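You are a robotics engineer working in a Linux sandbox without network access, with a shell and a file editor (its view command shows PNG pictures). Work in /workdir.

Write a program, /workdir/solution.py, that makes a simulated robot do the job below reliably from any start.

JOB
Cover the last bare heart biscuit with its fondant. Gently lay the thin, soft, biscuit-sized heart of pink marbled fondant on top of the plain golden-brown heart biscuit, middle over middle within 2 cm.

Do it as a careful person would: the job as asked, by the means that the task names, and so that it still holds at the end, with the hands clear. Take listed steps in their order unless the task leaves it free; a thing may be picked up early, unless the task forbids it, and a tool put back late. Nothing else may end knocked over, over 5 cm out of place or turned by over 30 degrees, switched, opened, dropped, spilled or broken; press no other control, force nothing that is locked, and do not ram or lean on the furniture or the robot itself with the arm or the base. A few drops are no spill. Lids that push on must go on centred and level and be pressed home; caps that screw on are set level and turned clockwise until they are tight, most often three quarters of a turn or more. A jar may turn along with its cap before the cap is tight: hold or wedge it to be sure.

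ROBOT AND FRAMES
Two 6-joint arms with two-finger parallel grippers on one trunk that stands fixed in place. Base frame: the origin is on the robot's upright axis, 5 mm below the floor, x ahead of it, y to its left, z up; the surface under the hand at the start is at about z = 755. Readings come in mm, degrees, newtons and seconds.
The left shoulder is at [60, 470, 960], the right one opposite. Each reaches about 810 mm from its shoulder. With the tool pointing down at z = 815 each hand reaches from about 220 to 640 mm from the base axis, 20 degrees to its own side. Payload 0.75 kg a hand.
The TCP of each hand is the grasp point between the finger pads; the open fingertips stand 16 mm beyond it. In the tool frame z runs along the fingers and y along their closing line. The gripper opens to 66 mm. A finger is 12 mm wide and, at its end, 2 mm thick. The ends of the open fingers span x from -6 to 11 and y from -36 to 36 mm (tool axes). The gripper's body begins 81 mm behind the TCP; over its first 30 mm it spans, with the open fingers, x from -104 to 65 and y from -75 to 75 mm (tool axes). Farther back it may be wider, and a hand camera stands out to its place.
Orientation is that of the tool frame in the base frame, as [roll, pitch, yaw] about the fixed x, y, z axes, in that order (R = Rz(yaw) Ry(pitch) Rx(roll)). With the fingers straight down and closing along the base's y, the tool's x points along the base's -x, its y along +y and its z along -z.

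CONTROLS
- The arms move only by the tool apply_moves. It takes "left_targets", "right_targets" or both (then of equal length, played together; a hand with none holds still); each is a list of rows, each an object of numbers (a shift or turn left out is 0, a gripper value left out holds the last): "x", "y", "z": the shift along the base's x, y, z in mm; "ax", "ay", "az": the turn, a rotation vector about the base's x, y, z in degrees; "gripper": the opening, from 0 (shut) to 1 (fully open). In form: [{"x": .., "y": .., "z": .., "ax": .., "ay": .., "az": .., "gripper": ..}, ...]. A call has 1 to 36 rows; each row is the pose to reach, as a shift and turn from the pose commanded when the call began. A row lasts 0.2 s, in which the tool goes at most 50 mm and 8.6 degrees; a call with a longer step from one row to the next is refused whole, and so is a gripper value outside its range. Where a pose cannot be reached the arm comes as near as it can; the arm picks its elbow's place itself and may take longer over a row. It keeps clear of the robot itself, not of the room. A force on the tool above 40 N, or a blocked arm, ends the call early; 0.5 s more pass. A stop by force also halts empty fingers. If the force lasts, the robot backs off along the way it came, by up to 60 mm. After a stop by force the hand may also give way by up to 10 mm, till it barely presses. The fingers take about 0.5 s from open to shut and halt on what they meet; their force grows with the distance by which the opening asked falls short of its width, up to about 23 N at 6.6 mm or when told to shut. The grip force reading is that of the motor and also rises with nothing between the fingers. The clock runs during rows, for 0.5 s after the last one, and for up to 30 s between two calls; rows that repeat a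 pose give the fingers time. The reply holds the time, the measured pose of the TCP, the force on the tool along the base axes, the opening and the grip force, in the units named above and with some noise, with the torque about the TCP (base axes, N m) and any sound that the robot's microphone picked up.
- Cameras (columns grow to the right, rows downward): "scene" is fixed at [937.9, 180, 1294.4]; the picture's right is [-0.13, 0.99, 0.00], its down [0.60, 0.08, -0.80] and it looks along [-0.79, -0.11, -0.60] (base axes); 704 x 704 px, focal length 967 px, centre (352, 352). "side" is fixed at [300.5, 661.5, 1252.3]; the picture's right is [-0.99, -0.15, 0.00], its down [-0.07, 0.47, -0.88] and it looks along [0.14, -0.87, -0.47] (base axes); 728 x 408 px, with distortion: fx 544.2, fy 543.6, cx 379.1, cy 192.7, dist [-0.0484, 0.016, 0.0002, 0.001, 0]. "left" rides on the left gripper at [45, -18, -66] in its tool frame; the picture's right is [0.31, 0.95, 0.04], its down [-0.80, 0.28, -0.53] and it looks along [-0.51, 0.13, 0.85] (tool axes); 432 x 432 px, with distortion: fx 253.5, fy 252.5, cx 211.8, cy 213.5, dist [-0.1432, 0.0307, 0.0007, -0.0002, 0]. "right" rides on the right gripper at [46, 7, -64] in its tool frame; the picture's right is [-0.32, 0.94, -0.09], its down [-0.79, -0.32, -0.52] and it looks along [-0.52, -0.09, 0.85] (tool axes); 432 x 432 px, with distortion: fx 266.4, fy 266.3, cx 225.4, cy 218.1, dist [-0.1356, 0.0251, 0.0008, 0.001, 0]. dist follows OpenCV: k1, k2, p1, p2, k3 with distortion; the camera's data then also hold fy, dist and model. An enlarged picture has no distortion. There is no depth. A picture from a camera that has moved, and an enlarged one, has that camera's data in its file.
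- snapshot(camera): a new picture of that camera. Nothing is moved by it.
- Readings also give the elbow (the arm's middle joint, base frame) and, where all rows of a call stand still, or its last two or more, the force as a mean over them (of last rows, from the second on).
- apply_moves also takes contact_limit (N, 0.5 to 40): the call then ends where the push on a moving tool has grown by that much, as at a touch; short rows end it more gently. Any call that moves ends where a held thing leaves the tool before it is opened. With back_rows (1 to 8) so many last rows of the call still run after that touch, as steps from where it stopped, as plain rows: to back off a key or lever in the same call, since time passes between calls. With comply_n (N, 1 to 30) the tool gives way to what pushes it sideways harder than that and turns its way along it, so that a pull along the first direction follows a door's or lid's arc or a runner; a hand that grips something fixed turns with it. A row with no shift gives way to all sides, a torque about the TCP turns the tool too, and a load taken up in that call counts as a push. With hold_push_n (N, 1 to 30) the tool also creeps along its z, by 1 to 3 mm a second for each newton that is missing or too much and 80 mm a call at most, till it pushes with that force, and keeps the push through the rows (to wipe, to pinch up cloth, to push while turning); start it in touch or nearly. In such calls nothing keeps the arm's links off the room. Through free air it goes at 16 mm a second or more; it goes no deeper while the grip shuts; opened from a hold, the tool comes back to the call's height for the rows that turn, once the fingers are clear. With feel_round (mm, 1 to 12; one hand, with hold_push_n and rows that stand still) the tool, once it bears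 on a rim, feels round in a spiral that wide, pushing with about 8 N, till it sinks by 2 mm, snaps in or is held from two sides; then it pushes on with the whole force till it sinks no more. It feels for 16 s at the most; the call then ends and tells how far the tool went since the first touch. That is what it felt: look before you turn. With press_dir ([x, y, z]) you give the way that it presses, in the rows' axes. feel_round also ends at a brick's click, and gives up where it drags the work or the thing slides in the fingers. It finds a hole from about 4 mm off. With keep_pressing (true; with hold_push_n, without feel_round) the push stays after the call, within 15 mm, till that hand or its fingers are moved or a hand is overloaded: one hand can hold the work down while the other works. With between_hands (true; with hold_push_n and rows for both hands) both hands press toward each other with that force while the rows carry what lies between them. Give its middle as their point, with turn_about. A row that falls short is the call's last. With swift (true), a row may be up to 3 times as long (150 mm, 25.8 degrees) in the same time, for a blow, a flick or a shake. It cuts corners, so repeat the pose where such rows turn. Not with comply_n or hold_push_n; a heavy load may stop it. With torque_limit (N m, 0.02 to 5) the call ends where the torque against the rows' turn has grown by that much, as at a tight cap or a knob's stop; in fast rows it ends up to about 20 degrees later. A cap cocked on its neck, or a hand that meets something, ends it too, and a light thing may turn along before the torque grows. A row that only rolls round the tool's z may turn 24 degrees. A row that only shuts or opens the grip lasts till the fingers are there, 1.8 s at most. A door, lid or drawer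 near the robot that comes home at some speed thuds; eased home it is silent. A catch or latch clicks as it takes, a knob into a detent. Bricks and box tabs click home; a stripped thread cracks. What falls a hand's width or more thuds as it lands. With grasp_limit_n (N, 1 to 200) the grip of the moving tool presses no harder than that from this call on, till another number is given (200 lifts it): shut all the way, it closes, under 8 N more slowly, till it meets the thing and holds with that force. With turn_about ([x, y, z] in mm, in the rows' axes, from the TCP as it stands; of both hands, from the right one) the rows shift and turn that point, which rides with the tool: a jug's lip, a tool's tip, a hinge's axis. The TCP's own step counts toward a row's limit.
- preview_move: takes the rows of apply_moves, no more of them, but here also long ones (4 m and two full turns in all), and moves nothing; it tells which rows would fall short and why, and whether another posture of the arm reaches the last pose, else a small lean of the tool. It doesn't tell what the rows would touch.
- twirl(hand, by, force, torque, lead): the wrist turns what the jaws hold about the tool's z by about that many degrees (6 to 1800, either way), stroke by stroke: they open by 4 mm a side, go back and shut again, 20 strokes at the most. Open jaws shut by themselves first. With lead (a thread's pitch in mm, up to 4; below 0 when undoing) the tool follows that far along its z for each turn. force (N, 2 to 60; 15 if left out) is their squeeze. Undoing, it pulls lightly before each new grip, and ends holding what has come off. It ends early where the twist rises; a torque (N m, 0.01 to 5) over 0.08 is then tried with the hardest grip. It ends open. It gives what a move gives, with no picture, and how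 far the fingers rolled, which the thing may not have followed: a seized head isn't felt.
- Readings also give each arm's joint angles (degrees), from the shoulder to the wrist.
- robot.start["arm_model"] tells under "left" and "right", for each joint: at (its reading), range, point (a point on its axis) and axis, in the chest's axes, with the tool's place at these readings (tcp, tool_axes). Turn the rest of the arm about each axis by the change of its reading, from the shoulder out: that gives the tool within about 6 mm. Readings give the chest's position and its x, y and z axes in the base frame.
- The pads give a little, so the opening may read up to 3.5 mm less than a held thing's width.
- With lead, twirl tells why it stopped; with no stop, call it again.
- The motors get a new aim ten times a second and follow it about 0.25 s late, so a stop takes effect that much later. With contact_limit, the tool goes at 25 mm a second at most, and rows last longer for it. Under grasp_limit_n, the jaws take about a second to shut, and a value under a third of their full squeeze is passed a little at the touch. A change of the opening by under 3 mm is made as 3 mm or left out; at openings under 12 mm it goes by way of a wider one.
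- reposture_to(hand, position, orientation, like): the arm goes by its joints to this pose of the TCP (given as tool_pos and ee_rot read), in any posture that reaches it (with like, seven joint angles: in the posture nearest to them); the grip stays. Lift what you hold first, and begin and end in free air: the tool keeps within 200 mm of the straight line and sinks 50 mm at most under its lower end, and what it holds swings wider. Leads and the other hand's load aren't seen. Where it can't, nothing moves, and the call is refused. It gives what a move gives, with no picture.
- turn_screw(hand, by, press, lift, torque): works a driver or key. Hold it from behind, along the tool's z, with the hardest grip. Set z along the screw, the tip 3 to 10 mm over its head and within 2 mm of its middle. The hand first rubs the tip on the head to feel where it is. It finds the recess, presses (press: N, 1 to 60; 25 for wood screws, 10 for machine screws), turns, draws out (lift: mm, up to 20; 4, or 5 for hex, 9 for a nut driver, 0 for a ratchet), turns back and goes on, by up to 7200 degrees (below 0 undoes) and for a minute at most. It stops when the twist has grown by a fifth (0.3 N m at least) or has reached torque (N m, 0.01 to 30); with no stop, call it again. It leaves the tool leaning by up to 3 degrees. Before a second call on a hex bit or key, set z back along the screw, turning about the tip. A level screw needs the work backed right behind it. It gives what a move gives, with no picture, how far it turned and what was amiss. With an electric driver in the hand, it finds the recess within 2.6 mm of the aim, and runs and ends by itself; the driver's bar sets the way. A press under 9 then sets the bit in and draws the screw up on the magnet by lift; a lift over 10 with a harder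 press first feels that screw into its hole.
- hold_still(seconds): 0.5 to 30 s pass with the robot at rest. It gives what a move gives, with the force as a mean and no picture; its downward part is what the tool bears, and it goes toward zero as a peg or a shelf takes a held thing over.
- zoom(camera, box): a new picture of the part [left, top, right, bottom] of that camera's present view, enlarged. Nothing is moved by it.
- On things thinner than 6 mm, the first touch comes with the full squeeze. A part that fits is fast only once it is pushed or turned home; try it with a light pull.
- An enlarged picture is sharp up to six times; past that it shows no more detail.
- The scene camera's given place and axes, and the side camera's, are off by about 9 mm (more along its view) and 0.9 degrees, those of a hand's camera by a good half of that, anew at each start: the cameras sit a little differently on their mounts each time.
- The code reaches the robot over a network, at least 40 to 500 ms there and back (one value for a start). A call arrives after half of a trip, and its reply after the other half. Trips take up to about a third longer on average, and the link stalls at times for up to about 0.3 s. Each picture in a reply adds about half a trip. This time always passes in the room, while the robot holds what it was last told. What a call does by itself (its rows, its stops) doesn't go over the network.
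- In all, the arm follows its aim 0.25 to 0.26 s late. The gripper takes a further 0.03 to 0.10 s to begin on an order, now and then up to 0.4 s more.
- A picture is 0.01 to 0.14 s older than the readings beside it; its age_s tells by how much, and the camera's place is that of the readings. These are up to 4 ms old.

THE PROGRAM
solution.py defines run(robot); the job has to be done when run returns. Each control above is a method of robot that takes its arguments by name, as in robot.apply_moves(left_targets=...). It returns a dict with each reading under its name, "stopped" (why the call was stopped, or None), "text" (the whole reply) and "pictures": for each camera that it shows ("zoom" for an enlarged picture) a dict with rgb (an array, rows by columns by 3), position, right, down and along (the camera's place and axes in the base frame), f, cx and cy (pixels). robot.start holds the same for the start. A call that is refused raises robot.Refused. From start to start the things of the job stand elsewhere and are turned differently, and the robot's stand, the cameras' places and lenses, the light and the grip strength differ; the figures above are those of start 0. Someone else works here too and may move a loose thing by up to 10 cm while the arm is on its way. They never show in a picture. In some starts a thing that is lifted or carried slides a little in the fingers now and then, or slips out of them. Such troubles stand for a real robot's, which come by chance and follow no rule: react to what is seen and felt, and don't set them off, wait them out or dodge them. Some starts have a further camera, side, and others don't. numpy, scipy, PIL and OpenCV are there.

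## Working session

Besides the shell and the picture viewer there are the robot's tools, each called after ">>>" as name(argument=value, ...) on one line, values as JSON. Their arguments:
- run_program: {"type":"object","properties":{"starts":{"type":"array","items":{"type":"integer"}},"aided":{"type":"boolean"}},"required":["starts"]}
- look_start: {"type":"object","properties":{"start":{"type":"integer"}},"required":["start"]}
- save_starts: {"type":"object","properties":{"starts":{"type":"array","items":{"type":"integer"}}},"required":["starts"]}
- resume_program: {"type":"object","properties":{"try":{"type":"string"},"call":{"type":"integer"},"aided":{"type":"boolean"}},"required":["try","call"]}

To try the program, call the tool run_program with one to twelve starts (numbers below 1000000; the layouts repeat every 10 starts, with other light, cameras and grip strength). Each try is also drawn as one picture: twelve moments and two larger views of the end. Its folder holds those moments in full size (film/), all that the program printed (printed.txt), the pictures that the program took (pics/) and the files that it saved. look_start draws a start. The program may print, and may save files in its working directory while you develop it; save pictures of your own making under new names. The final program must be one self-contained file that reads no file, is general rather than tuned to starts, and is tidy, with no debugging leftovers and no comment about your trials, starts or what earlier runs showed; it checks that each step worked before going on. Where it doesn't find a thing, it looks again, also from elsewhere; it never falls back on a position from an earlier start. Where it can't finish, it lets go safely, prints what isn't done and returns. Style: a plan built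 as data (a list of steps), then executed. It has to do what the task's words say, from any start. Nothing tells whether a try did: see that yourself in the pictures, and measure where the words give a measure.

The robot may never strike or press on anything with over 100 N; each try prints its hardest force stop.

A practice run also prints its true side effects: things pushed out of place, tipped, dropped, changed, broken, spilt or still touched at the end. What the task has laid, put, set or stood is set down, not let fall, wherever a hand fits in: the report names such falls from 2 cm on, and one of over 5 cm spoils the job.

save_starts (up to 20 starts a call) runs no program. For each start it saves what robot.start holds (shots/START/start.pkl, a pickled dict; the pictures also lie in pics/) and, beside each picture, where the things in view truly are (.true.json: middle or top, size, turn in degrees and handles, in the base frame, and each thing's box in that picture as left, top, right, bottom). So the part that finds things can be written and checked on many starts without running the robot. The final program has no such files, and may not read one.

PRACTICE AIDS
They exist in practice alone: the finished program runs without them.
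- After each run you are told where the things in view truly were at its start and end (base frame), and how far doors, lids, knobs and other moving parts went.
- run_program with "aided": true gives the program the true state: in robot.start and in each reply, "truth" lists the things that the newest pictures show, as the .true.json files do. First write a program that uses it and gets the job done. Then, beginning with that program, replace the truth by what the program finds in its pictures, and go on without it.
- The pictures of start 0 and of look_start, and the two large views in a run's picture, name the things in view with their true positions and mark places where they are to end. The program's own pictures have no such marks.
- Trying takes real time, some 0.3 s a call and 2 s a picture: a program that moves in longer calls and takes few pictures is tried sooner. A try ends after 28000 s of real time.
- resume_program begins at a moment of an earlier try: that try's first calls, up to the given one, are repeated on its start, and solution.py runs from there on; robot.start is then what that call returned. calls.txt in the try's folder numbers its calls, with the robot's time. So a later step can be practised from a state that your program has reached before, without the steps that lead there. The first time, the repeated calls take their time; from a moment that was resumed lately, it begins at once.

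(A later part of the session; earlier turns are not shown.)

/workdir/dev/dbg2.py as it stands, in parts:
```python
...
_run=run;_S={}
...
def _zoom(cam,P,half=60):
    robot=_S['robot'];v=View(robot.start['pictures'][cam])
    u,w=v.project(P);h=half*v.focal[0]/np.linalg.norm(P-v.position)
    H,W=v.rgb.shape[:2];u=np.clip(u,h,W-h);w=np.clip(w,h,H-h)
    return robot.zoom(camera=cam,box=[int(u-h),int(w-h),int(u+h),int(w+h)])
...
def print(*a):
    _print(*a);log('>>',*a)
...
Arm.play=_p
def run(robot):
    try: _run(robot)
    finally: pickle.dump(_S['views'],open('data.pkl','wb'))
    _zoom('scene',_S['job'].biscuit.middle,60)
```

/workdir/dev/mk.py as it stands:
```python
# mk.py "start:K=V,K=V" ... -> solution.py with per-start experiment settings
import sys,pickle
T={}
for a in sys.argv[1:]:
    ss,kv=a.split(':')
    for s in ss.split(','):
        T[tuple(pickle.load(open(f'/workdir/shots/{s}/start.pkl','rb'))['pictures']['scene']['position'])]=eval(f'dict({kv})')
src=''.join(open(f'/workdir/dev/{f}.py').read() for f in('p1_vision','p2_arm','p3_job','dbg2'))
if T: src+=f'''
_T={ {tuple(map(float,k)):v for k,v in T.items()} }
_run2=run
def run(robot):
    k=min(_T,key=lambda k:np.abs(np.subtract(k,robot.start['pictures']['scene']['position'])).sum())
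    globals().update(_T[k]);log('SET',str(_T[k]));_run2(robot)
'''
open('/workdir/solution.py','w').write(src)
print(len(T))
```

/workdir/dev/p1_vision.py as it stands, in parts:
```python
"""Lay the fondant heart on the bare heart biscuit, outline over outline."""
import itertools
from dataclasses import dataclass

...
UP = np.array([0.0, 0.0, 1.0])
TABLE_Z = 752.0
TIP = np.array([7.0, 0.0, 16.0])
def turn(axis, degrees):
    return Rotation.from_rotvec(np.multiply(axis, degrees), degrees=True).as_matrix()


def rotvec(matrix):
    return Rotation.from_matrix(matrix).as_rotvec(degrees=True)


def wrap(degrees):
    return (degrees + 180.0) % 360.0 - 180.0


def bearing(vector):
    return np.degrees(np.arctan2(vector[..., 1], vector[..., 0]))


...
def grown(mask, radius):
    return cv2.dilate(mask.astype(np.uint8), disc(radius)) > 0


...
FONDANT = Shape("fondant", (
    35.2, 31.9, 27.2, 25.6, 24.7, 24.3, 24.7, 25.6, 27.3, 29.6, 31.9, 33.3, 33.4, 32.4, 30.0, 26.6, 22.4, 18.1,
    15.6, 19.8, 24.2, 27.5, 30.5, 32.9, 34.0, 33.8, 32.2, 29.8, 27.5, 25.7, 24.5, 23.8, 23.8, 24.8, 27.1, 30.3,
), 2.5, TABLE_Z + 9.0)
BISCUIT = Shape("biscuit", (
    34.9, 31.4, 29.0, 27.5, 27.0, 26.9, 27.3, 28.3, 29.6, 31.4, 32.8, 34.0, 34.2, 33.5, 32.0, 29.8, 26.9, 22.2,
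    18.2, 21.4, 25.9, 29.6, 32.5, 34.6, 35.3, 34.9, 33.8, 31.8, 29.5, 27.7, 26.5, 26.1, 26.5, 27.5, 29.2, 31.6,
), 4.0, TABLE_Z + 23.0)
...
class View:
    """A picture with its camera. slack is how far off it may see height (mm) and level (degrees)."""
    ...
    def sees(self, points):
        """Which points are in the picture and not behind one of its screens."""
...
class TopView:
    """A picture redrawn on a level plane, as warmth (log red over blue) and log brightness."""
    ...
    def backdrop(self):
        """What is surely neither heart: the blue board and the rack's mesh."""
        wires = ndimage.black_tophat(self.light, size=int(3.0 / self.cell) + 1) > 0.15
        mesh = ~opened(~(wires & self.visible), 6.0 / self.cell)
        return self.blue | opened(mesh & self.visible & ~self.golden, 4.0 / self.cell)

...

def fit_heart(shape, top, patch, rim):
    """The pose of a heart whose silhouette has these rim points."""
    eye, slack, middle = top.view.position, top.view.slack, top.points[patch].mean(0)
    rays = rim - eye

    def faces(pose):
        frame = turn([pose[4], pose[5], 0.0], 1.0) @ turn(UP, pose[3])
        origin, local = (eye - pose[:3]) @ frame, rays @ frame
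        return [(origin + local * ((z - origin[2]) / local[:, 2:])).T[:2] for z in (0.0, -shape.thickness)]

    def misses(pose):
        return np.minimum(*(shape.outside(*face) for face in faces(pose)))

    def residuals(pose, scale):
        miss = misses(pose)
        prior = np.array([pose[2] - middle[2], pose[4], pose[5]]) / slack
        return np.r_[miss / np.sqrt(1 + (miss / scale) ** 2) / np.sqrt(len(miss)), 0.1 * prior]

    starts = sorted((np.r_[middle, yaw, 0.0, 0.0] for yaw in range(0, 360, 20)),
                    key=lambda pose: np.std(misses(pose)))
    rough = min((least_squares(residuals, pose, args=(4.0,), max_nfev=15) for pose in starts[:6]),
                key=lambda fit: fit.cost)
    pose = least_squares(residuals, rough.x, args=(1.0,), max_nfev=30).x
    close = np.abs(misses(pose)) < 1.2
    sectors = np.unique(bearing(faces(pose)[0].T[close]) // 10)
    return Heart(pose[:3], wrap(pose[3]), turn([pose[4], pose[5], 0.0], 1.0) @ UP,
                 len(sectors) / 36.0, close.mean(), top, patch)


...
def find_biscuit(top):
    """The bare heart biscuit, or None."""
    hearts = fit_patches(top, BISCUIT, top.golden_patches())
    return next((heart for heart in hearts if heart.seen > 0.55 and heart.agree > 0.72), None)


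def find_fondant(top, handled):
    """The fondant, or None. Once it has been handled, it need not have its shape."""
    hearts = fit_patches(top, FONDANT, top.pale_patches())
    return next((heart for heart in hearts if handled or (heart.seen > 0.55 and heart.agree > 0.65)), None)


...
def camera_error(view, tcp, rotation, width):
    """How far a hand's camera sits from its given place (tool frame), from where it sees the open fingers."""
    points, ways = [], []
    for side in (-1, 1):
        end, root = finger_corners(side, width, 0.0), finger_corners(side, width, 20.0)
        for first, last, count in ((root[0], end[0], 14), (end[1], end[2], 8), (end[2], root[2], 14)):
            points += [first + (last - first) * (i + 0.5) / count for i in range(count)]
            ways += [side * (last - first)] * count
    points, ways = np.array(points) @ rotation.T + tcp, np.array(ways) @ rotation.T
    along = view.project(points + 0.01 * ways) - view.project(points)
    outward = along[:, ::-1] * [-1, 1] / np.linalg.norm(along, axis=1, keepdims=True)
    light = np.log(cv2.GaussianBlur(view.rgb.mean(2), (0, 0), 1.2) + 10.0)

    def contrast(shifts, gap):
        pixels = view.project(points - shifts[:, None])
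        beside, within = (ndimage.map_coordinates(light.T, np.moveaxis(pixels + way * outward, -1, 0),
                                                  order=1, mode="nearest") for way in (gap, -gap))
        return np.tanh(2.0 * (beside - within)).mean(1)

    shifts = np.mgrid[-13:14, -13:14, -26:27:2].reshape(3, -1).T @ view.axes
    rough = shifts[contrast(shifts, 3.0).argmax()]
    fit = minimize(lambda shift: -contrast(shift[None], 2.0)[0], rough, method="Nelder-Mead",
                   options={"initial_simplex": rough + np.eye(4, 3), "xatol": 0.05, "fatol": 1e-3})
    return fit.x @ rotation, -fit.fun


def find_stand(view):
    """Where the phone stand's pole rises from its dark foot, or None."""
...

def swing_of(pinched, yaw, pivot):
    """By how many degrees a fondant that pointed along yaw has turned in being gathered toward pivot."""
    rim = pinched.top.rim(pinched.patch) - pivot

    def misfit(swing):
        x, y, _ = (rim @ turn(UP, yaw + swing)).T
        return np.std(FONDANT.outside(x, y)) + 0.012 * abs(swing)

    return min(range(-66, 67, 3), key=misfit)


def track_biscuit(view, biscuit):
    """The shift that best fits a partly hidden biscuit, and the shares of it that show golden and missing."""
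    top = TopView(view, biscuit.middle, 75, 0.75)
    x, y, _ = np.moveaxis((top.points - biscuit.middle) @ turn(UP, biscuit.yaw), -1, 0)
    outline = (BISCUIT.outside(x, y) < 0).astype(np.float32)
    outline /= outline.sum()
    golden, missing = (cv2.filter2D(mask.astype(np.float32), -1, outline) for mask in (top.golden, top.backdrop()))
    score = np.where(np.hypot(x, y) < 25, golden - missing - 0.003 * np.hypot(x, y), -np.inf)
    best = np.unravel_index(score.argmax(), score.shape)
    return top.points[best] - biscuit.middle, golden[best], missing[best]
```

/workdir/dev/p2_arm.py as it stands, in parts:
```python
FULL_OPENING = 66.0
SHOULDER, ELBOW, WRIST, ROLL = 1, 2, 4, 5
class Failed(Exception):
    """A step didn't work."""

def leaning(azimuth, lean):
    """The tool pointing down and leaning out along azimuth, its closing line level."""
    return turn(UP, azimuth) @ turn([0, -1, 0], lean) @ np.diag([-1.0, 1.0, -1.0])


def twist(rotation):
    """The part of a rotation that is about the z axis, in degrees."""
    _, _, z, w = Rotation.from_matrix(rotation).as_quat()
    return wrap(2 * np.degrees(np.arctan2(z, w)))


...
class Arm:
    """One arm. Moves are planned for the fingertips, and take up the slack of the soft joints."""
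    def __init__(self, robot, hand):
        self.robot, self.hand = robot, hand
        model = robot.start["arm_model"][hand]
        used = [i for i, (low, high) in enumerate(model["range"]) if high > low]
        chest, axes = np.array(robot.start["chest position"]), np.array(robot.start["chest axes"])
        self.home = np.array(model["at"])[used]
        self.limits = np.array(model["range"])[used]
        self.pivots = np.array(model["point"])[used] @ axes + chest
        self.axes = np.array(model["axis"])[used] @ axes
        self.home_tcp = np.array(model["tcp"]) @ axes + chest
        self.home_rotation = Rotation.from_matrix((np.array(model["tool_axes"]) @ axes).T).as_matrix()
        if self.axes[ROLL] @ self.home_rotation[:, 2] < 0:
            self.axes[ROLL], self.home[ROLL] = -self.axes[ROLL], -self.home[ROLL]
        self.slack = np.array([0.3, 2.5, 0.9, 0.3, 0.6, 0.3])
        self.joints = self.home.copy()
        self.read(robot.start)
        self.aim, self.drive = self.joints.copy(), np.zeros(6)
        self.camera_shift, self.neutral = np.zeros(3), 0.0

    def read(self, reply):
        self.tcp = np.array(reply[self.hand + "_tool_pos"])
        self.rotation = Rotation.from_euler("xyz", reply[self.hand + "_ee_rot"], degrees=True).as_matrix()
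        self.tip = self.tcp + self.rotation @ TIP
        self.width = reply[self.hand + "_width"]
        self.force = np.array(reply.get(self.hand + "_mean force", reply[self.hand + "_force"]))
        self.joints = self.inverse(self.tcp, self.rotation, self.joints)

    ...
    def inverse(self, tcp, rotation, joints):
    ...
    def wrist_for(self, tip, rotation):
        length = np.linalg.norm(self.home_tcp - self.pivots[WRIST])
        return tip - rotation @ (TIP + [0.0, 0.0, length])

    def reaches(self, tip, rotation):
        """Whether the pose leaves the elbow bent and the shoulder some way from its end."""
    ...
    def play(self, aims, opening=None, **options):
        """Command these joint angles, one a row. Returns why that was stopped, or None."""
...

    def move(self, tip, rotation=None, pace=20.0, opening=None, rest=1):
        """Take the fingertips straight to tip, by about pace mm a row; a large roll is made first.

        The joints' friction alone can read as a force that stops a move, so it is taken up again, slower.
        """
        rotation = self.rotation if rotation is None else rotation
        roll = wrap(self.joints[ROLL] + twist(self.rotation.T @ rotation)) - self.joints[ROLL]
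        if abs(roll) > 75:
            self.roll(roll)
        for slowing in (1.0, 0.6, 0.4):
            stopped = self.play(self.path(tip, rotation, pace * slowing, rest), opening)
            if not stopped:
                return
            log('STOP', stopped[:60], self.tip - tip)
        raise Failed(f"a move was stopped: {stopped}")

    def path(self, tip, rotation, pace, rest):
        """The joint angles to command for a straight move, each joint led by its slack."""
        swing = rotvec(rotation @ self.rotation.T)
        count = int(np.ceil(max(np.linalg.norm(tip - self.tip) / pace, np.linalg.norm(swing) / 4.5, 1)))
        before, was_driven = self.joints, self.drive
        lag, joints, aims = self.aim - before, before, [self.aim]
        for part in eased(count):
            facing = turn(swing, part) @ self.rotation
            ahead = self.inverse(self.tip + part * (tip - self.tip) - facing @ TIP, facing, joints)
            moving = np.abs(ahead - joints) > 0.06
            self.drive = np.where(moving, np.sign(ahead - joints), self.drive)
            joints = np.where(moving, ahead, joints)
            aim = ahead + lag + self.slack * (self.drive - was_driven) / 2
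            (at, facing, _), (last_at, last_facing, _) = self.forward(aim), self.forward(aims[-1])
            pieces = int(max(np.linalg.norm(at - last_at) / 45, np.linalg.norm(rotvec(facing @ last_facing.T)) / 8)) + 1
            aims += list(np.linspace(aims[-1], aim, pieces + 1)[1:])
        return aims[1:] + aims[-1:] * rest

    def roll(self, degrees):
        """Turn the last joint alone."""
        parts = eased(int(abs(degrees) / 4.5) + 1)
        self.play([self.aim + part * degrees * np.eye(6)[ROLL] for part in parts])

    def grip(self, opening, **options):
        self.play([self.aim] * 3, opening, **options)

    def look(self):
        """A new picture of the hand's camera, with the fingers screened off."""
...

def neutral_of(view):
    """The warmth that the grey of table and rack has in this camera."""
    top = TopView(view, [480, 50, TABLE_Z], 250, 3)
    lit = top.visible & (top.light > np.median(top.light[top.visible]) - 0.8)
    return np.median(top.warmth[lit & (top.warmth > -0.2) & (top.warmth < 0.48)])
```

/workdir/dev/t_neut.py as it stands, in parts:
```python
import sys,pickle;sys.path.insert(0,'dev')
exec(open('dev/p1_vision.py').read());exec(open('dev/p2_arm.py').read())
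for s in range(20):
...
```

```bash
cd /workdir && cp dev/p3_job.py dev/old_p3.py && python3 - <<'E'
v=open('dev/p1_vision.py').read()
a=v.index('def swing_of');b=v.index('def track_biscuit')
v=v[:a]+v[b:]
v=v.replace('    return fit.x @ rotation, -fit.fun','    return fit.x @ rotation')
v=v.replace('import itertools\n','import contextlib\nimport itertools\n')
p=open('dev/p2_arm.py').read()
a=p.index('def neutral_of');neutral=p[a:];p=p[:a].rstrip()+'\n'
v=v.replace('def fit_heart(',neutral+'\n\ndef fit_heart(')
open('dev/p1_vision.py','w').write(v)
p=p.replace('''        self.camera_shift, self.neutral = np.zeros(3), 0.0
''','''        view = View(robot.start["pictures"][hand])
        self.camera_shift = camera_error(view, self.tcp, self.rotation, self.width)
        self.neutral = neutral_of(view)
''')
a=p.index('    def move(');b=p.index('        before, was_driven')
p=p[:a]+'''    def move(self, tip, rotation=None, pace=20.0, opening=None, rest=1):
        """Take the fingertips straight to tip, by about pace mm a row.

        The joints' friction alone can read as a force that stops a move, so it is taken up again, slower.
        """
        rotation = self.rotation if rotation is None else rotation
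        for slowing in (1.0, 0.6, 0.4):
            stopped = self.play(self.path(tip, rotation, pace * slowing, rest), opening)
            if not stopped:
                return
            log('STOP', self.tip - tip, stopped)
        raise Failed(f"a move was stopped: {stopped}")

    def split(self, tip, rotation):
        """The way to a pose as a swing of the tool's axis and a roll about it, and the last joint's angle there."""
        roll = twist(self.rotation.T @ rotation)
        unrolled = rotation @ turn(UP, -roll)
        before = self.inverse(tip - unrolled @ TIP, unrolled, self.joints)[ROLL]
        after = wrap(before + roll)
        return rotvec(unrolled @ self.rotation.T), after - before, after

    def path(self, tip, rotation, pace, rest):
        """The joint angles to command for a straight move, each joint led by its slack."""
        swing, roll, _ = self.split(tip, rotation)
        count = int(max(np.linalg.norm(tip - self.tip) / pace, np.linalg.norm([*swing, roll]) / 4.5)) + 1
'''+p[b:]
p=p.replace("facing = turn(swing, part) @ self.rotation\n","facing = turn(swing, part) @ self.rotation @ turn(UP, roll * part)\n")
a=p.index('    def roll(');b=p.index('    def grip(')
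p=p[:a]+p[b:]
open('dev/p2_arm.py','w').write(p)
E
cat > dev/p3_job.py <<'E'


PINCH = 22.0
RELEASE = 24.0
GRIP_FORCE = 4.0
CARRY_HEIGHT = 36.0
BISCUIT_OVER_FONDANT = 14.5
MOST_TILT = 44
MOST_MISS = 16.0
MOST_FAILURES = 10
POLE_TO_ARM, POLE_TO_BODY, POLE_TO_PATH = 90.0, 135.0, 180.0
BODY_CORNERS = np.array([[x, y, -81.0] for x in (-104, 65) for y in (-75, 75)]) - TIP


def log(*a):
    pass


def flat(vector):
    return vector * [1.0, 1.0, 0.0]


def apart(one, other):
    return np.linalg.norm(flat(one - other))


def ring(middle, radius):
    return np.array([middle + radius * turn(UP, angle)[:, 0] for angle in range(0, 360, 15)])


def first(things):
    return next((thing for thing in things if thing), None)


def nearest_on(start, end, point):
    """The point of a straight way that is nearest to an upright line through point."""
    way = flat(end - start)
    return start + (end - start) * np.clip((point - start) @ way / max(way @ way, 1.0), 0.0, 1.0)


def middle_at(heart, level):
    """Where the middle of a heart's patch is if it lies at this height."""
    eye = heart.top.view.position
    ray = heart.top.points[heart.patch].mean(0) - eye
    return eye + ray * (level - eye[2]) / ray[2]


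@dataclass
class Hold:
    """Where and how the fondant was pinched, and its bearing and offset from the fingertips then."""
    place: np.ndarray
    rotation: np.ndarray
    yaw: float
    offset: np.ndarray


class Job:
    """What is known of the scene, and the steps that work on it."""

    def __init__(self, robot):
        self.robot = robot
        self.arms = [Arm(robot, hand) for hand in ("left", "right")]
        views = {camera: View(picture) for camera, picture in robot.start["pictures"].items()}
        self.fixed = {camera: neutral_of(views[camera]) for camera in ("scene", "side") if camera in views}
        poles = [find_stand(views[camera]) for camera in (*self.fixed, "right")]
        poles = [pole for pole in poles if pole is not None]
        self.pole = np.median(poles, axis=0) if poles else None
        self.arm = self.fondant = self.biscuit = self.hold = self.board_level = self.laying = None
        self.pinches = 0

    # Moving about

    def allows(self, arm, tip, rotation):
        """Whether the arm can work in this pose and a little above it, clear of the rack and the stand's pole."""
        if (BODY_CORNERS @ rotation[2]).min() < 17:
            return False
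        if self.pole is not None:
            link = nearest_on(arm.pivots[SHOULDER], arm.wrist_for(tip, rotation), self.pole)
            if apart(link, self.pole) < POLE_TO_ARM or apart(tip - 110 * rotation[:, 2], self.pole) < POLE_TO_BODY:
                return False
        return arm.reaches(tip, rotation) and arm.reaches(tip + 50 * UP, rotation)

    def posture(self, arm, tip, least_lean=0):
        """The most upright rotation with a level closing line in which the arm can work at tip, or None."""
        outward = bearing(tip - arm.pivots[SHOULDER])
        for lean in range(least_lean, 52, 2):
            if arm.reaches(tip, leaning(outward, lean)):
                for aside in sorted(range(-70, 71, 10), key=abs):
                    if self.allows(arm, tip, leaning(outward + aside, lean)):
                        return leaning(outward + aside, lean)
        return None

    def travel(self, arm, tip, rotation, opening=None):
        """A long move that gives the stand's pole a wide berth."""
        if self.pole is not None:
            for end in (arm.tip, tip):
                near = nearest_on(arm.tip, end, self.pole)
                gap = apart(near, self.pole)
                if gap < POLE_TO_PATH - 15 and apart(near, tip) > 20:
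                    arm.move(near + flat(near - self.pole) * (POLE_TO_PATH / gap - 1))
        arm.move(tip, rotation, opening=opening)

    def rise(self, arm):
        """Take the hand well up from the work."""
        if arm.tip[2] < TABLE_Z + 120:
            arm.move(arm.tip + 25 * UP, pace=6)
            above = flat(arm.tip) + (TABLE_Z + 150) * UP
            arm.move(above, self.posture(arm, above, 16))

    def park(self, arm):
        place = np.array([220.0, np.copysign(250.0, arm.pivots[SHOULDER, 1]), 990.0])
        if np.linalg.norm(arm.tip - place) > 60:
            self.rise(arm)
            self.travel(arm, place, leaning(0, 0))

    def descend(self, place, rotation, doubt, firmness, aside=0.0):
        """Lower the fingertips, at last in small steps, until they bear lightly on what lies at place.

        A touch shows as the tips trailing their command while the upward force grows; firmness is the
        sum of the two (mm and N) at which to stop, and doubt how far off the height of place may be.
        """
        arm, level, step = self.arm, place[2], 1.2
        arm.move(place + aside + (doubt + 15) * UP, rotation, pace=4)
        arm.move(place + (doubt + 5) * UP, rotation, pace=3, rest=2)
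        free, trail = arm.force[2], 0.0
        for _ in range(45):
            before = arm.tip[2]
            arm.move(arm.tip - step * UP, rest=2)
            trail = max(0.0, trail + step - (before - arm.tip[2]) - 0.1)
            load = trail + arm.force[2] - free
            log('   t %.1f trail %.1f F %.1f load %.1f' % (arm.tip[2] - level, trail, arm.force[2], load))
            if load > (firmness if arm.tip[2] < level + doubt else firmness + 7):
                return
            if trail < 0.3:
                free = arm.force[2]
        raise Failed("the fingertips met nothing")

    def carry_level(self):
        return self.board_level + BISCUIT_OVER_FONDANT + CARRY_HEIGHT

    def release(self):
        """Open the fingers, the lower one staying where it is, and lift them off the fondant."""
        arm = self.arm
        closing = arm.rotation[:, 1]
        arm.move(arm.tip + closing * np.clip(4 * closing[2], -1, 1) * RELEASE / 2, opening=RELEASE, rest=4)
        self.hold = None
        self.fondant.middle = arm.tip.copy()
        log('SPY open')
        arm.move(arm.tip + 24 * UP, pace=4)

    def put_back(self):
        """Set the fondant down where it was taken, if the hand holds it."""
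        if self.hold is not None:
            place, rotation = self.hold.place, self.hold.rotation
            self.arm.move(flat(place) + self.carry_level() * UP, rotation, pace=7)
            self.descend(place, rotation, 6, 5)
            self.release()

    # Looking

    def fixed_views(self):
        for camera, neutral in self.fixed.items():
            view = View(self.robot.snapshot(camera=camera)["pictures"][camera])
            view.neutral = neutral
            yield view

    def overviews(self):
        """Views of the whole table: as things stand, then with the arms out of the way, then by each hand."""
        yield from self.fixed_views()
        for arm in self.arms:
            self.park(arm)
        yield from self.fixed_views()
        for arm in self.arms:
            for azimuth in (0, -30, 30):
                lookout, rotation = np.array([400.0, 0.0, TABLE_Z + 190]), leaning(azimuth, 10)
                if self.allows(arm, lookout, rotation):
                    self.travel(arm, lookout, rotation, FULL_OPENING)
                    yield arm.look()
            self.park(arm)

    def views_round(self, place):
        """Views of a place and its surroundings: from here, by the fixed cameras, then from other sides."""
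        arm = self.arm
        yield arm.look()
        yield from self.fixed_views()
        for aside in (0, 90, -90, 180):
            tip = place + turn(UP, bearing(arm.pivots[SHOULDER] - place) + aside) @ [85.0, 0.0, 100.0]
            rotation = self.posture(arm, tip)
            if rotation is not None:
                arm.move(tip, rotation, pace=10)
                yield arm.look()
                yield from self.fixed_views()

    def check_hold(self):
        """A picture from the hand, after making sure that more than board, rack or biscuit shows at the fingertips."""
        arm, view = self.arm, self.arm.look()
        below = arm.tip - 8 * UP
        top = TopView(view, below, 30, 0.5)
        spot = top.visible & (np.linalg.norm(top.points - below, axis=-1) < 13)
        carried = flat(arm.tip - self.fondant.middle)
        share = (top.backdrop() | (top.warmth > 0.5))[spot].mean()
        log('holds', share)
        if share > 0.7:
            self.hold = None
            self.fondant.middle += carried / 2
            raise Slipped("the fondant isn't in the fingers")
        self.fondant.middle += carried
        return view

    def look_past_fondant(self):
        """A picture from the hand with the hanging fondant screened off too."""
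        view = self.check_hold()
        view.screens.append(np.vstack([ring(self.arm.tip, 30), ring(self.arm.tip - 18 * UP, 27)]))
        return view

    def viewpoint(self, view, place, tried):
        """A new pose at carrying height from which the hand's camera sees most of a biscuit at place."""
        arm, rated = self.arm, []
        for tip in ring(flat(place) + self.carry_level() * UP, 72):
            rotation = self.posture(arm, tip - 10 * UP)
            if rotation is not None and all(apart(tip, other) > 45 for other in tried):
                seen = view.sees((ring(place, 42) - tip) @ rotation @ arm.rotation.T + arm.tip).mean()
                rated.append((seen - 0.001 * apart(tip, arm.tip), tip, rotation))
        if not rated:
            raise Failed("the biscuit wasn't found within this hand's reach")
        return max(rated, key=lambda item: item[0])[1:]

    def resting_level(self, heart):
        """The height of a handled fondant by what it lies on, since its outline no longer tells it."""
        top = heart.top
        around = grown(heart.patch, 4 / top.cell) & ~grown(heart.patch, 2 / top.cell) & top.visible
        on_board = top.on_board()[heart.patch].mean()
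        return self.board_level + 11 * (1 - on_board) + 6 * min(1.0, 3 * top.golden[around].mean())

    # The steps

    def survey(self):
        self.put_back()
        fondant = biscuit = None
        for view in self.overviews():
            fondant = fondant or find_fondant(TopView(view, [540, 0, FONDANT.rough_top], 280, 1.0), False)
            biscuit = biscuit or find_biscuit(TopView(view, [540, 0, BISCUIT.rough_top], 280, 1.0))
            if fondant and biscuit:
                fondant.middle = middle_at(fondant, FONDANT.rough_top)
                biscuit.middle = middle_at(biscuit, BISCUIT.rough_top)
                self.fondant, self.biscuit = fondant, biscuit
                log('survey', self.pole, fondant.middle, biscuit.middle)
                return
        raise Failed("the two hearts weren't both seen")

    def choose_hand(self):
        self.put_back()

        def uprightness(arm):
            rotations = [self.posture(arm, heart.middle) for heart in (self.fondant, self.biscuit)]
            log(arm.hand, [r if r is None else round(np.degrees(np.arccos(-r[2, 2]))) for r in rotations])
            return min(0.0 if rotation is None else -rotation[2, 2] for rotation in rotations)

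        idle, self.arm = sorted(self.arms, key=uprightness)
        if not uprightness(self.arm):
            raise Failed("neither hand reaches both hearts")
        self.park(idle)

    def sight_fondant(self):
        arm, handled = self.arm, self.pinches > 0
        distances = [85, 42, 30]
        for _ in range(9):
            last = self.fondant
            rotation = self.posture(arm, last.middle, 10)
            if rotation is None:
                raise Failed("the fondant is out of this hand's reach")
            if len(distances) < 3 and not handled:
                rotation = turn(np.cross(UP, rotation[:, 1]), np.degrees(rotation[:, 1] @ last.normal)) @ rotation
            self.travel(arm, last.middle - rotation @ [15, 0, distances.pop(0) + 10 * handled], rotation, PINCH)
            heart = find_fondant(TopView(arm.look(), last.middle, 85, 0.5), handled)
            if heart is None:
                distances = [85, 42, 30]
                tops = (TopView(view, last.middle, 160, 1.0) for view in self.views_round(last.middle))
                heart = first(find_fondant(top, handled) for top in tops)
                if heart is None:
                    raise Failed("the fondant wasn't found")
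                heart.middle = middle_at(heart, last.middle[2])
                log('searched')
            elif len(distances) < 2 and apart(heart.middle, last.middle) > 12:
                distances = [42, 30]
            if handled:
                heart.middle = middle_at(heart, self.resting_level(heart))
            self.fondant = heart
            log('F', heart.middle, heart.yaw, heart.seen, heart.agree, heart.patch.sum() * heart.top.cell ** 2)
            if not distances:
                return
        raise Failed("the fondant doesn't stay in one place")

    def pinch(self):
        arm, heart = self.arm, self.fondant
        self.descend(heart.middle, arm.rotation, 8 if self.pinches else 3, 8 + min(self.pinches, 3))
        if self.pinches:
            heart.middle = middle_at(heart, arm.tip[2])
        else:
            self.board_level = arm.tip[2]
        self.pinches += 1
        arm.grip(0.0, grasp_limit_n=GRIP_FORCE)
        arm.grip(0.0)
        self.hold = Hold(arm.tip, arm.rotation, heart.yaw, flat(heart.middle - arm.tip))
        log('pinched', self.hold.offset, arm.width, 'lean', np.degrees(np.arccos(-arm.rotation[2, 2])), 'twist', wrap(heart.yaw - bearing(arm.rotation[:, 1])))
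        if arm.width > PINCH / 2:
            self.release()
            raise Failed("the fingers didn't shut")

    def lift(self):
        arm, hold = self.arm, self.hold
        arm.move(arm.tip + 18 * UP, pace=3)
        arm.move(flat(hold.place) + self.carry_level() * UP, hold.rotation, pace=5)
        log('SPY lifted')
        self.check_hold()

    def sight_biscuit(self):
        view, tried = self.look_past_fondant(), []
        for _ in range(8):
            last = flat(self.biscuit.middle) + (self.board_level + BISCUIT_OVER_FONDANT) * UP
            tip, rotation = self.viewpoint(view, last, tried)
            self.arm.move(tip, rotation, pace=7)
            tried.append(tip)
            view = self.look_past_fondant()
            heart = find_biscuit(TopView(view, last, 140, 0.6))
            log('B', heart and (heart.middle, heart.yaw, heart.seen, heart.agree, heart.middle - last), self.arm.tip - tip)
            if heart and apart(heart.middle, last) < 35:
                self.biscuit = heart
                return
            heart = heart or first(find_biscuit(TopView(other, last, 200, 1.0)) for other in self.fixed_views())
            if heart and apart(heart.middle, last) > 30:
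                self.biscuit, tried = heart, []
        raise Failed("the biscuit wasn't found")

    def laying_rotation(self):
        """The rotation that turns the held heart most like the biscuit while tilting it little."""
        arm, hold, biscuit = self.arm, self.hold, self.biscuit

        def cost(option):
            askew, tilt = option
            return min(abs(askew), 60) + 0.1 * abs(askew) + 0.03 * tilt ** 2

        for askew, tilt in sorted(itertools.product(range(-180, 180, 10), range(0, MOST_TILT + 1, 4)), key=cost):
            level = turn(UP, biscuit.yaw - hold.yaw + askew) @ hold.rotation
            for rotation in turn(ring(0.0, 1.0), tilt) @ level:
                if self.allows(arm, biscuit.middle, rotation):
                    if abs(arm.split(biscuit.middle, rotation)[2]) < arm.limits[ROLL, 1] - 8:
                        log('askew', askew, 'tilt', tilt, 'lean', np.degrees(np.arccos(-rotation[2, 2])), 'roll', arm.split(biscuit.middle, rotation)[1])
                        return rotation
        raise Failed("the biscuit is out of this hand's reach")

    def line_up(self):
        arm, biscuit = self.arm, self.biscuit
        self.laying = rotation = self.laying_rotation()
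        ahead = biscuit.middle - 20 * rotation[:, 0]
        above = ahead + rotation[:, 2] * (biscuit.middle[2] + CARRY_HEIGHT - ahead[2]) / rotation[2, 2]
        arm.move(above, rotation, pace=7)
        log('SPY rolled', arm.tip - above)
        shift, golden, missing = track_biscuit(self.check_hold(), biscuit)
        log('track', shift, golden, missing)
        if golden < 0.08 or missing > 0.08 or np.linalg.norm(shift) > 14:
            raise Failed("the biscuit isn't where it was")
        biscuit.middle = biscuit.middle + shift

    def lay(self):
        """The low edge of a tilted heart is set down first and the rest is drawn away from it."""
        change = self.laying @ self.hold.rotation.T
        place = self.biscuit.middle + FONDANT.thickness * UP - turn(UP, twist(change)) @ self.hold.offset
        self.descend(place, self.laying, 5, 5, aside=18 * flat(change @ UP))
        log('SPY down', self.arm.tip - place)
        self.release()

    def inspect(self):
        arm, biscuit = self.arm, self.biscuit
        arm.move(biscuit.middle - arm.rotation @ [12, 0, 70], pace=8, opening=2 * PINCH)
        view = arm.look()
        heart = find_fondant(TopView(view, biscuit.middle + FONDANT.thickness * UP, 85, 0.5), True)
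        if heart is None:
            raise Failed("the fondant isn't seen on the biscuit")
        heart.middle = middle_at(heart, biscuit.middle[2] + FONDANT.thickness)
        self.fondant = heart
        views = itertools.chain([view], self.fixed_views())
        bare = first(find_biscuit(TopView(other, biscuit.middle, 160, 1.0)) for other in views)
        if bare and apart(bare.middle, biscuit.middle) > 40:
            self.biscuit = bare
            raise Failed("the biscuit lies bare in another place")
        shift, golden, missing = track_biscuit(view, biscuit)
        miss = apart(heart.middle, biscuit.middle + shift)
        log('RESULT miss', miss, heart.middle - biscuit.middle - shift, 'shift', shift, golden, missing, 'yaw', wrap(heart.yaw - biscuit.yaw), 'agree', heart.agree, 'area', heart.patch.sum() * .25)
        if missing > 0.08 or miss > MOST_MISS:
            raise Failed("the fondant isn't middle over middle on the biscuit")

    def withdraw(self):
        for arm in self.arms:
            self.rise(arm)

    def give_up(self):
        """Set down what the hand holds and take it away, as far as that can be done."""
        for action in (self.put_back, self.withdraw):
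            with contextlib.suppress(Failed, self.robot.Refused):
                action()


@dataclass(frozen=True)
class Step:
    """A step, and the steps to go on from if it fails or if the fondant slips in it."""
    name: str
    action: object
    if_failed: object
    if_slipped: object = Job.choose_hand


PLAN = [
    Step("find the two hearts", Job.survey, Job.survey),
    Step("choose a hand", Job.choose_hand, Job.survey),
    Step("sight the fondant", Job.sight_fondant, Job.choose_hand),
    Step("pinch the fondant", Job.pinch, Job.choose_hand),
    Step("lift the fondant", Job.lift, Job.choose_hand),
    Step("sight the biscuit", Job.sight_biscuit, Job.choose_hand),
    Step("line the fondant up with the biscuit", Job.line_up, Job.sight_biscuit, Job.inspect),
    Step("lay the fondant on the biscuit", Job.lay, Job.sight_biscuit),
    Step("check that it lies middle over middle", Job.inspect, Job.choose_hand),
    Step("take the hand away", Job.withdraw, Job.withdraw),
]


def run(robot):
    job, actions = Job(robot), [step.action for step in PLAN]
    index = failures = 0
    while index < len(PLAN):
        step = PLAN[index]
        try:
            step.action(job)
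            index += 1
        except (Failed, robot.Refused) as trouble:
            print(f"Couldn't {step.name}: {trouble}")
            index = actions.index(step.if_slipped if isinstance(trouble, Slipped) else step.if_failed)
            failures += 1
            if failures == MOST_FAILURES:
                job.give_up()
                print("Not done:", "; ".join(step.name for step in PLAN[index:]))
                return
    print("Done: the fondant lies on the biscuit.")
E
python3 - <<'E'
p=open('/workdir/dev/p2_arm.py').read()
p=p.replace('''def leaning(''','''class Slipped(Failed):
    """The fondant has left the fingers."""


def leaning(''')
open('/workdir/dev/p2_arm.py','w').write(p)
d=open('/workdir/dev/dbg2.py').read()
d=d.replace('''def run(robot):
    try: _run(robot)''','''SMOOTH=False
def _smooth(job):
    a=job.arm;P=job.fondant.middle.copy();R=job.posture(a,P,10)
    _zoom('scene',P,60)
    a.move(P+40*UP,R,opening=0.0,pace=10)
    h=find_fondant(TopView(a.look(),P,85,.5),True)
    if h:P=middle_at(h,P[2])
    job.descend(P,R,5,5);log('SPY pressed');a.move(a.tip+24*UP,pace=4);job.rise(a)
def run(robot):
    try:
        _run(robot)
        if SMOOTH:_smooth(_S['job'])''')
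open('/workdir/dev/dbg2.py','w').write(d)
E
cat > dev/t_plan.py <<'E'
import json,pickle,sys,time
exec(open('dev/p1_vision.py').read()+open('dev/p2_arm.py').read()+open('dev/p3_job.py').read())
np.set_printoptions(precision=0,suppress=True)
def log(*a):
    if a[0]=='askew':print(*[round(x) if not isinstance(x,str) else x for x in a],end=' ')
class R:
    def snapshot(s,camera): return s.start
for i in range(10):
    r=R();r.start=pickle.load(open(f'shots/{i}/start.pkl','rb'))
    j=Job(r);j.survey();j.park=lambda a:0;j.choose_hand();a=j.arm
    R0=j.posture(a,j.fondant.middle,10);j.hold=Hold(j.fondant.middle,R0,j.fondant.yaw,0)
    a.rotation=j.posture(a,j.biscuit.middle);a.tip=j.biscuit.middle;a.joints=a.inverse(a.tip-a.rotation@TIP,a.rotation,a.joints)
    print(i,a.hand,round(np.degrees(np.arccos(-R0[2,2]))),end=' ');t=time.time();Q=j.laying_rotation()
    print(a.inverse(a.tip-Q@TIP,Q,a.joints+np.eye(6)[5]*a.split(a.tip,Q)[1]),'closing z %.2f'%Q[2,1],'%.1fs'%(time.time()-t))
E
python3 dev/t_plan.py
```

```text
0 left 16 askew 0 tilt 0 lean 16 roll -93 [  47.   58.   49.  -16.   76. -103.] closing z 0.00 0.0s
1 left 34 askew 0 tilt 0 lean 34 roll -5 [ 46.  48.  74.  -9.  24. -13.] closing z 0.00 0.0s
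2 right 24 askew 0 tilt 12 lean 19 roll -92 [ 42.  64.  38.  15.  90. -99.] closing z 0.16 0.0s
3 left 28 askew 0 tilt 0 lean 28 roll -29 [ 49.  50.  67. -24.  42. -51.] closing z 0.00 0.0s
4 left 38 askew 0 tilt 36 lean 18 roll -123 [  49.   64.   38.  -17.   69. -134.] closing z -0.30 0.0s
5 right 44 askew -170 tilt 0 lean 44 roll 1 [43. 61. 51. -2. 23.  3.] closing z 0.00 0.1s
6 left 34 askew 0 tilt 0 lean 34 roll 31 [45. 48. 74. 37. 36. 65.] closing z 0.00 0.0s
7 right 34 askew -10 tilt 32 lean 13 roll -115 [  43.   63.   38.   10.   70. -121.] closing z -0.21 0.0s
8 left 16 askew 0 tilt 0 lean 16 roll 88 [45. 58. 47. 16. 76. 97.] closing z 0.00 0.0s
9 right 26 askew 0 tilt 16 lean 30 roll 111 [ 58.  64.  39. -31.  78. 130.] closing z 0.28 0.0s
```

```bash
cd /workdir && python3 - <<'E'
j=open('dev/p3_job.py').read()
j=j.replace('''                fondant.middle = middle_at(fondant, FONDANT.rough_top)
                biscuit.middle = middle_at(biscuit, BISCUIT.rough_top)
''','''                fondant.middle[2], biscuit.middle[2] = FONDANT.rough_top, BISCUIT.rough_top
''')
open('dev/p3_job.py','w').write(j)
E
python3 dev/mk.py "10,12,14,16,17,19:SMOOTH=True,MOST_FAILURES=3"
```

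```text
6
```

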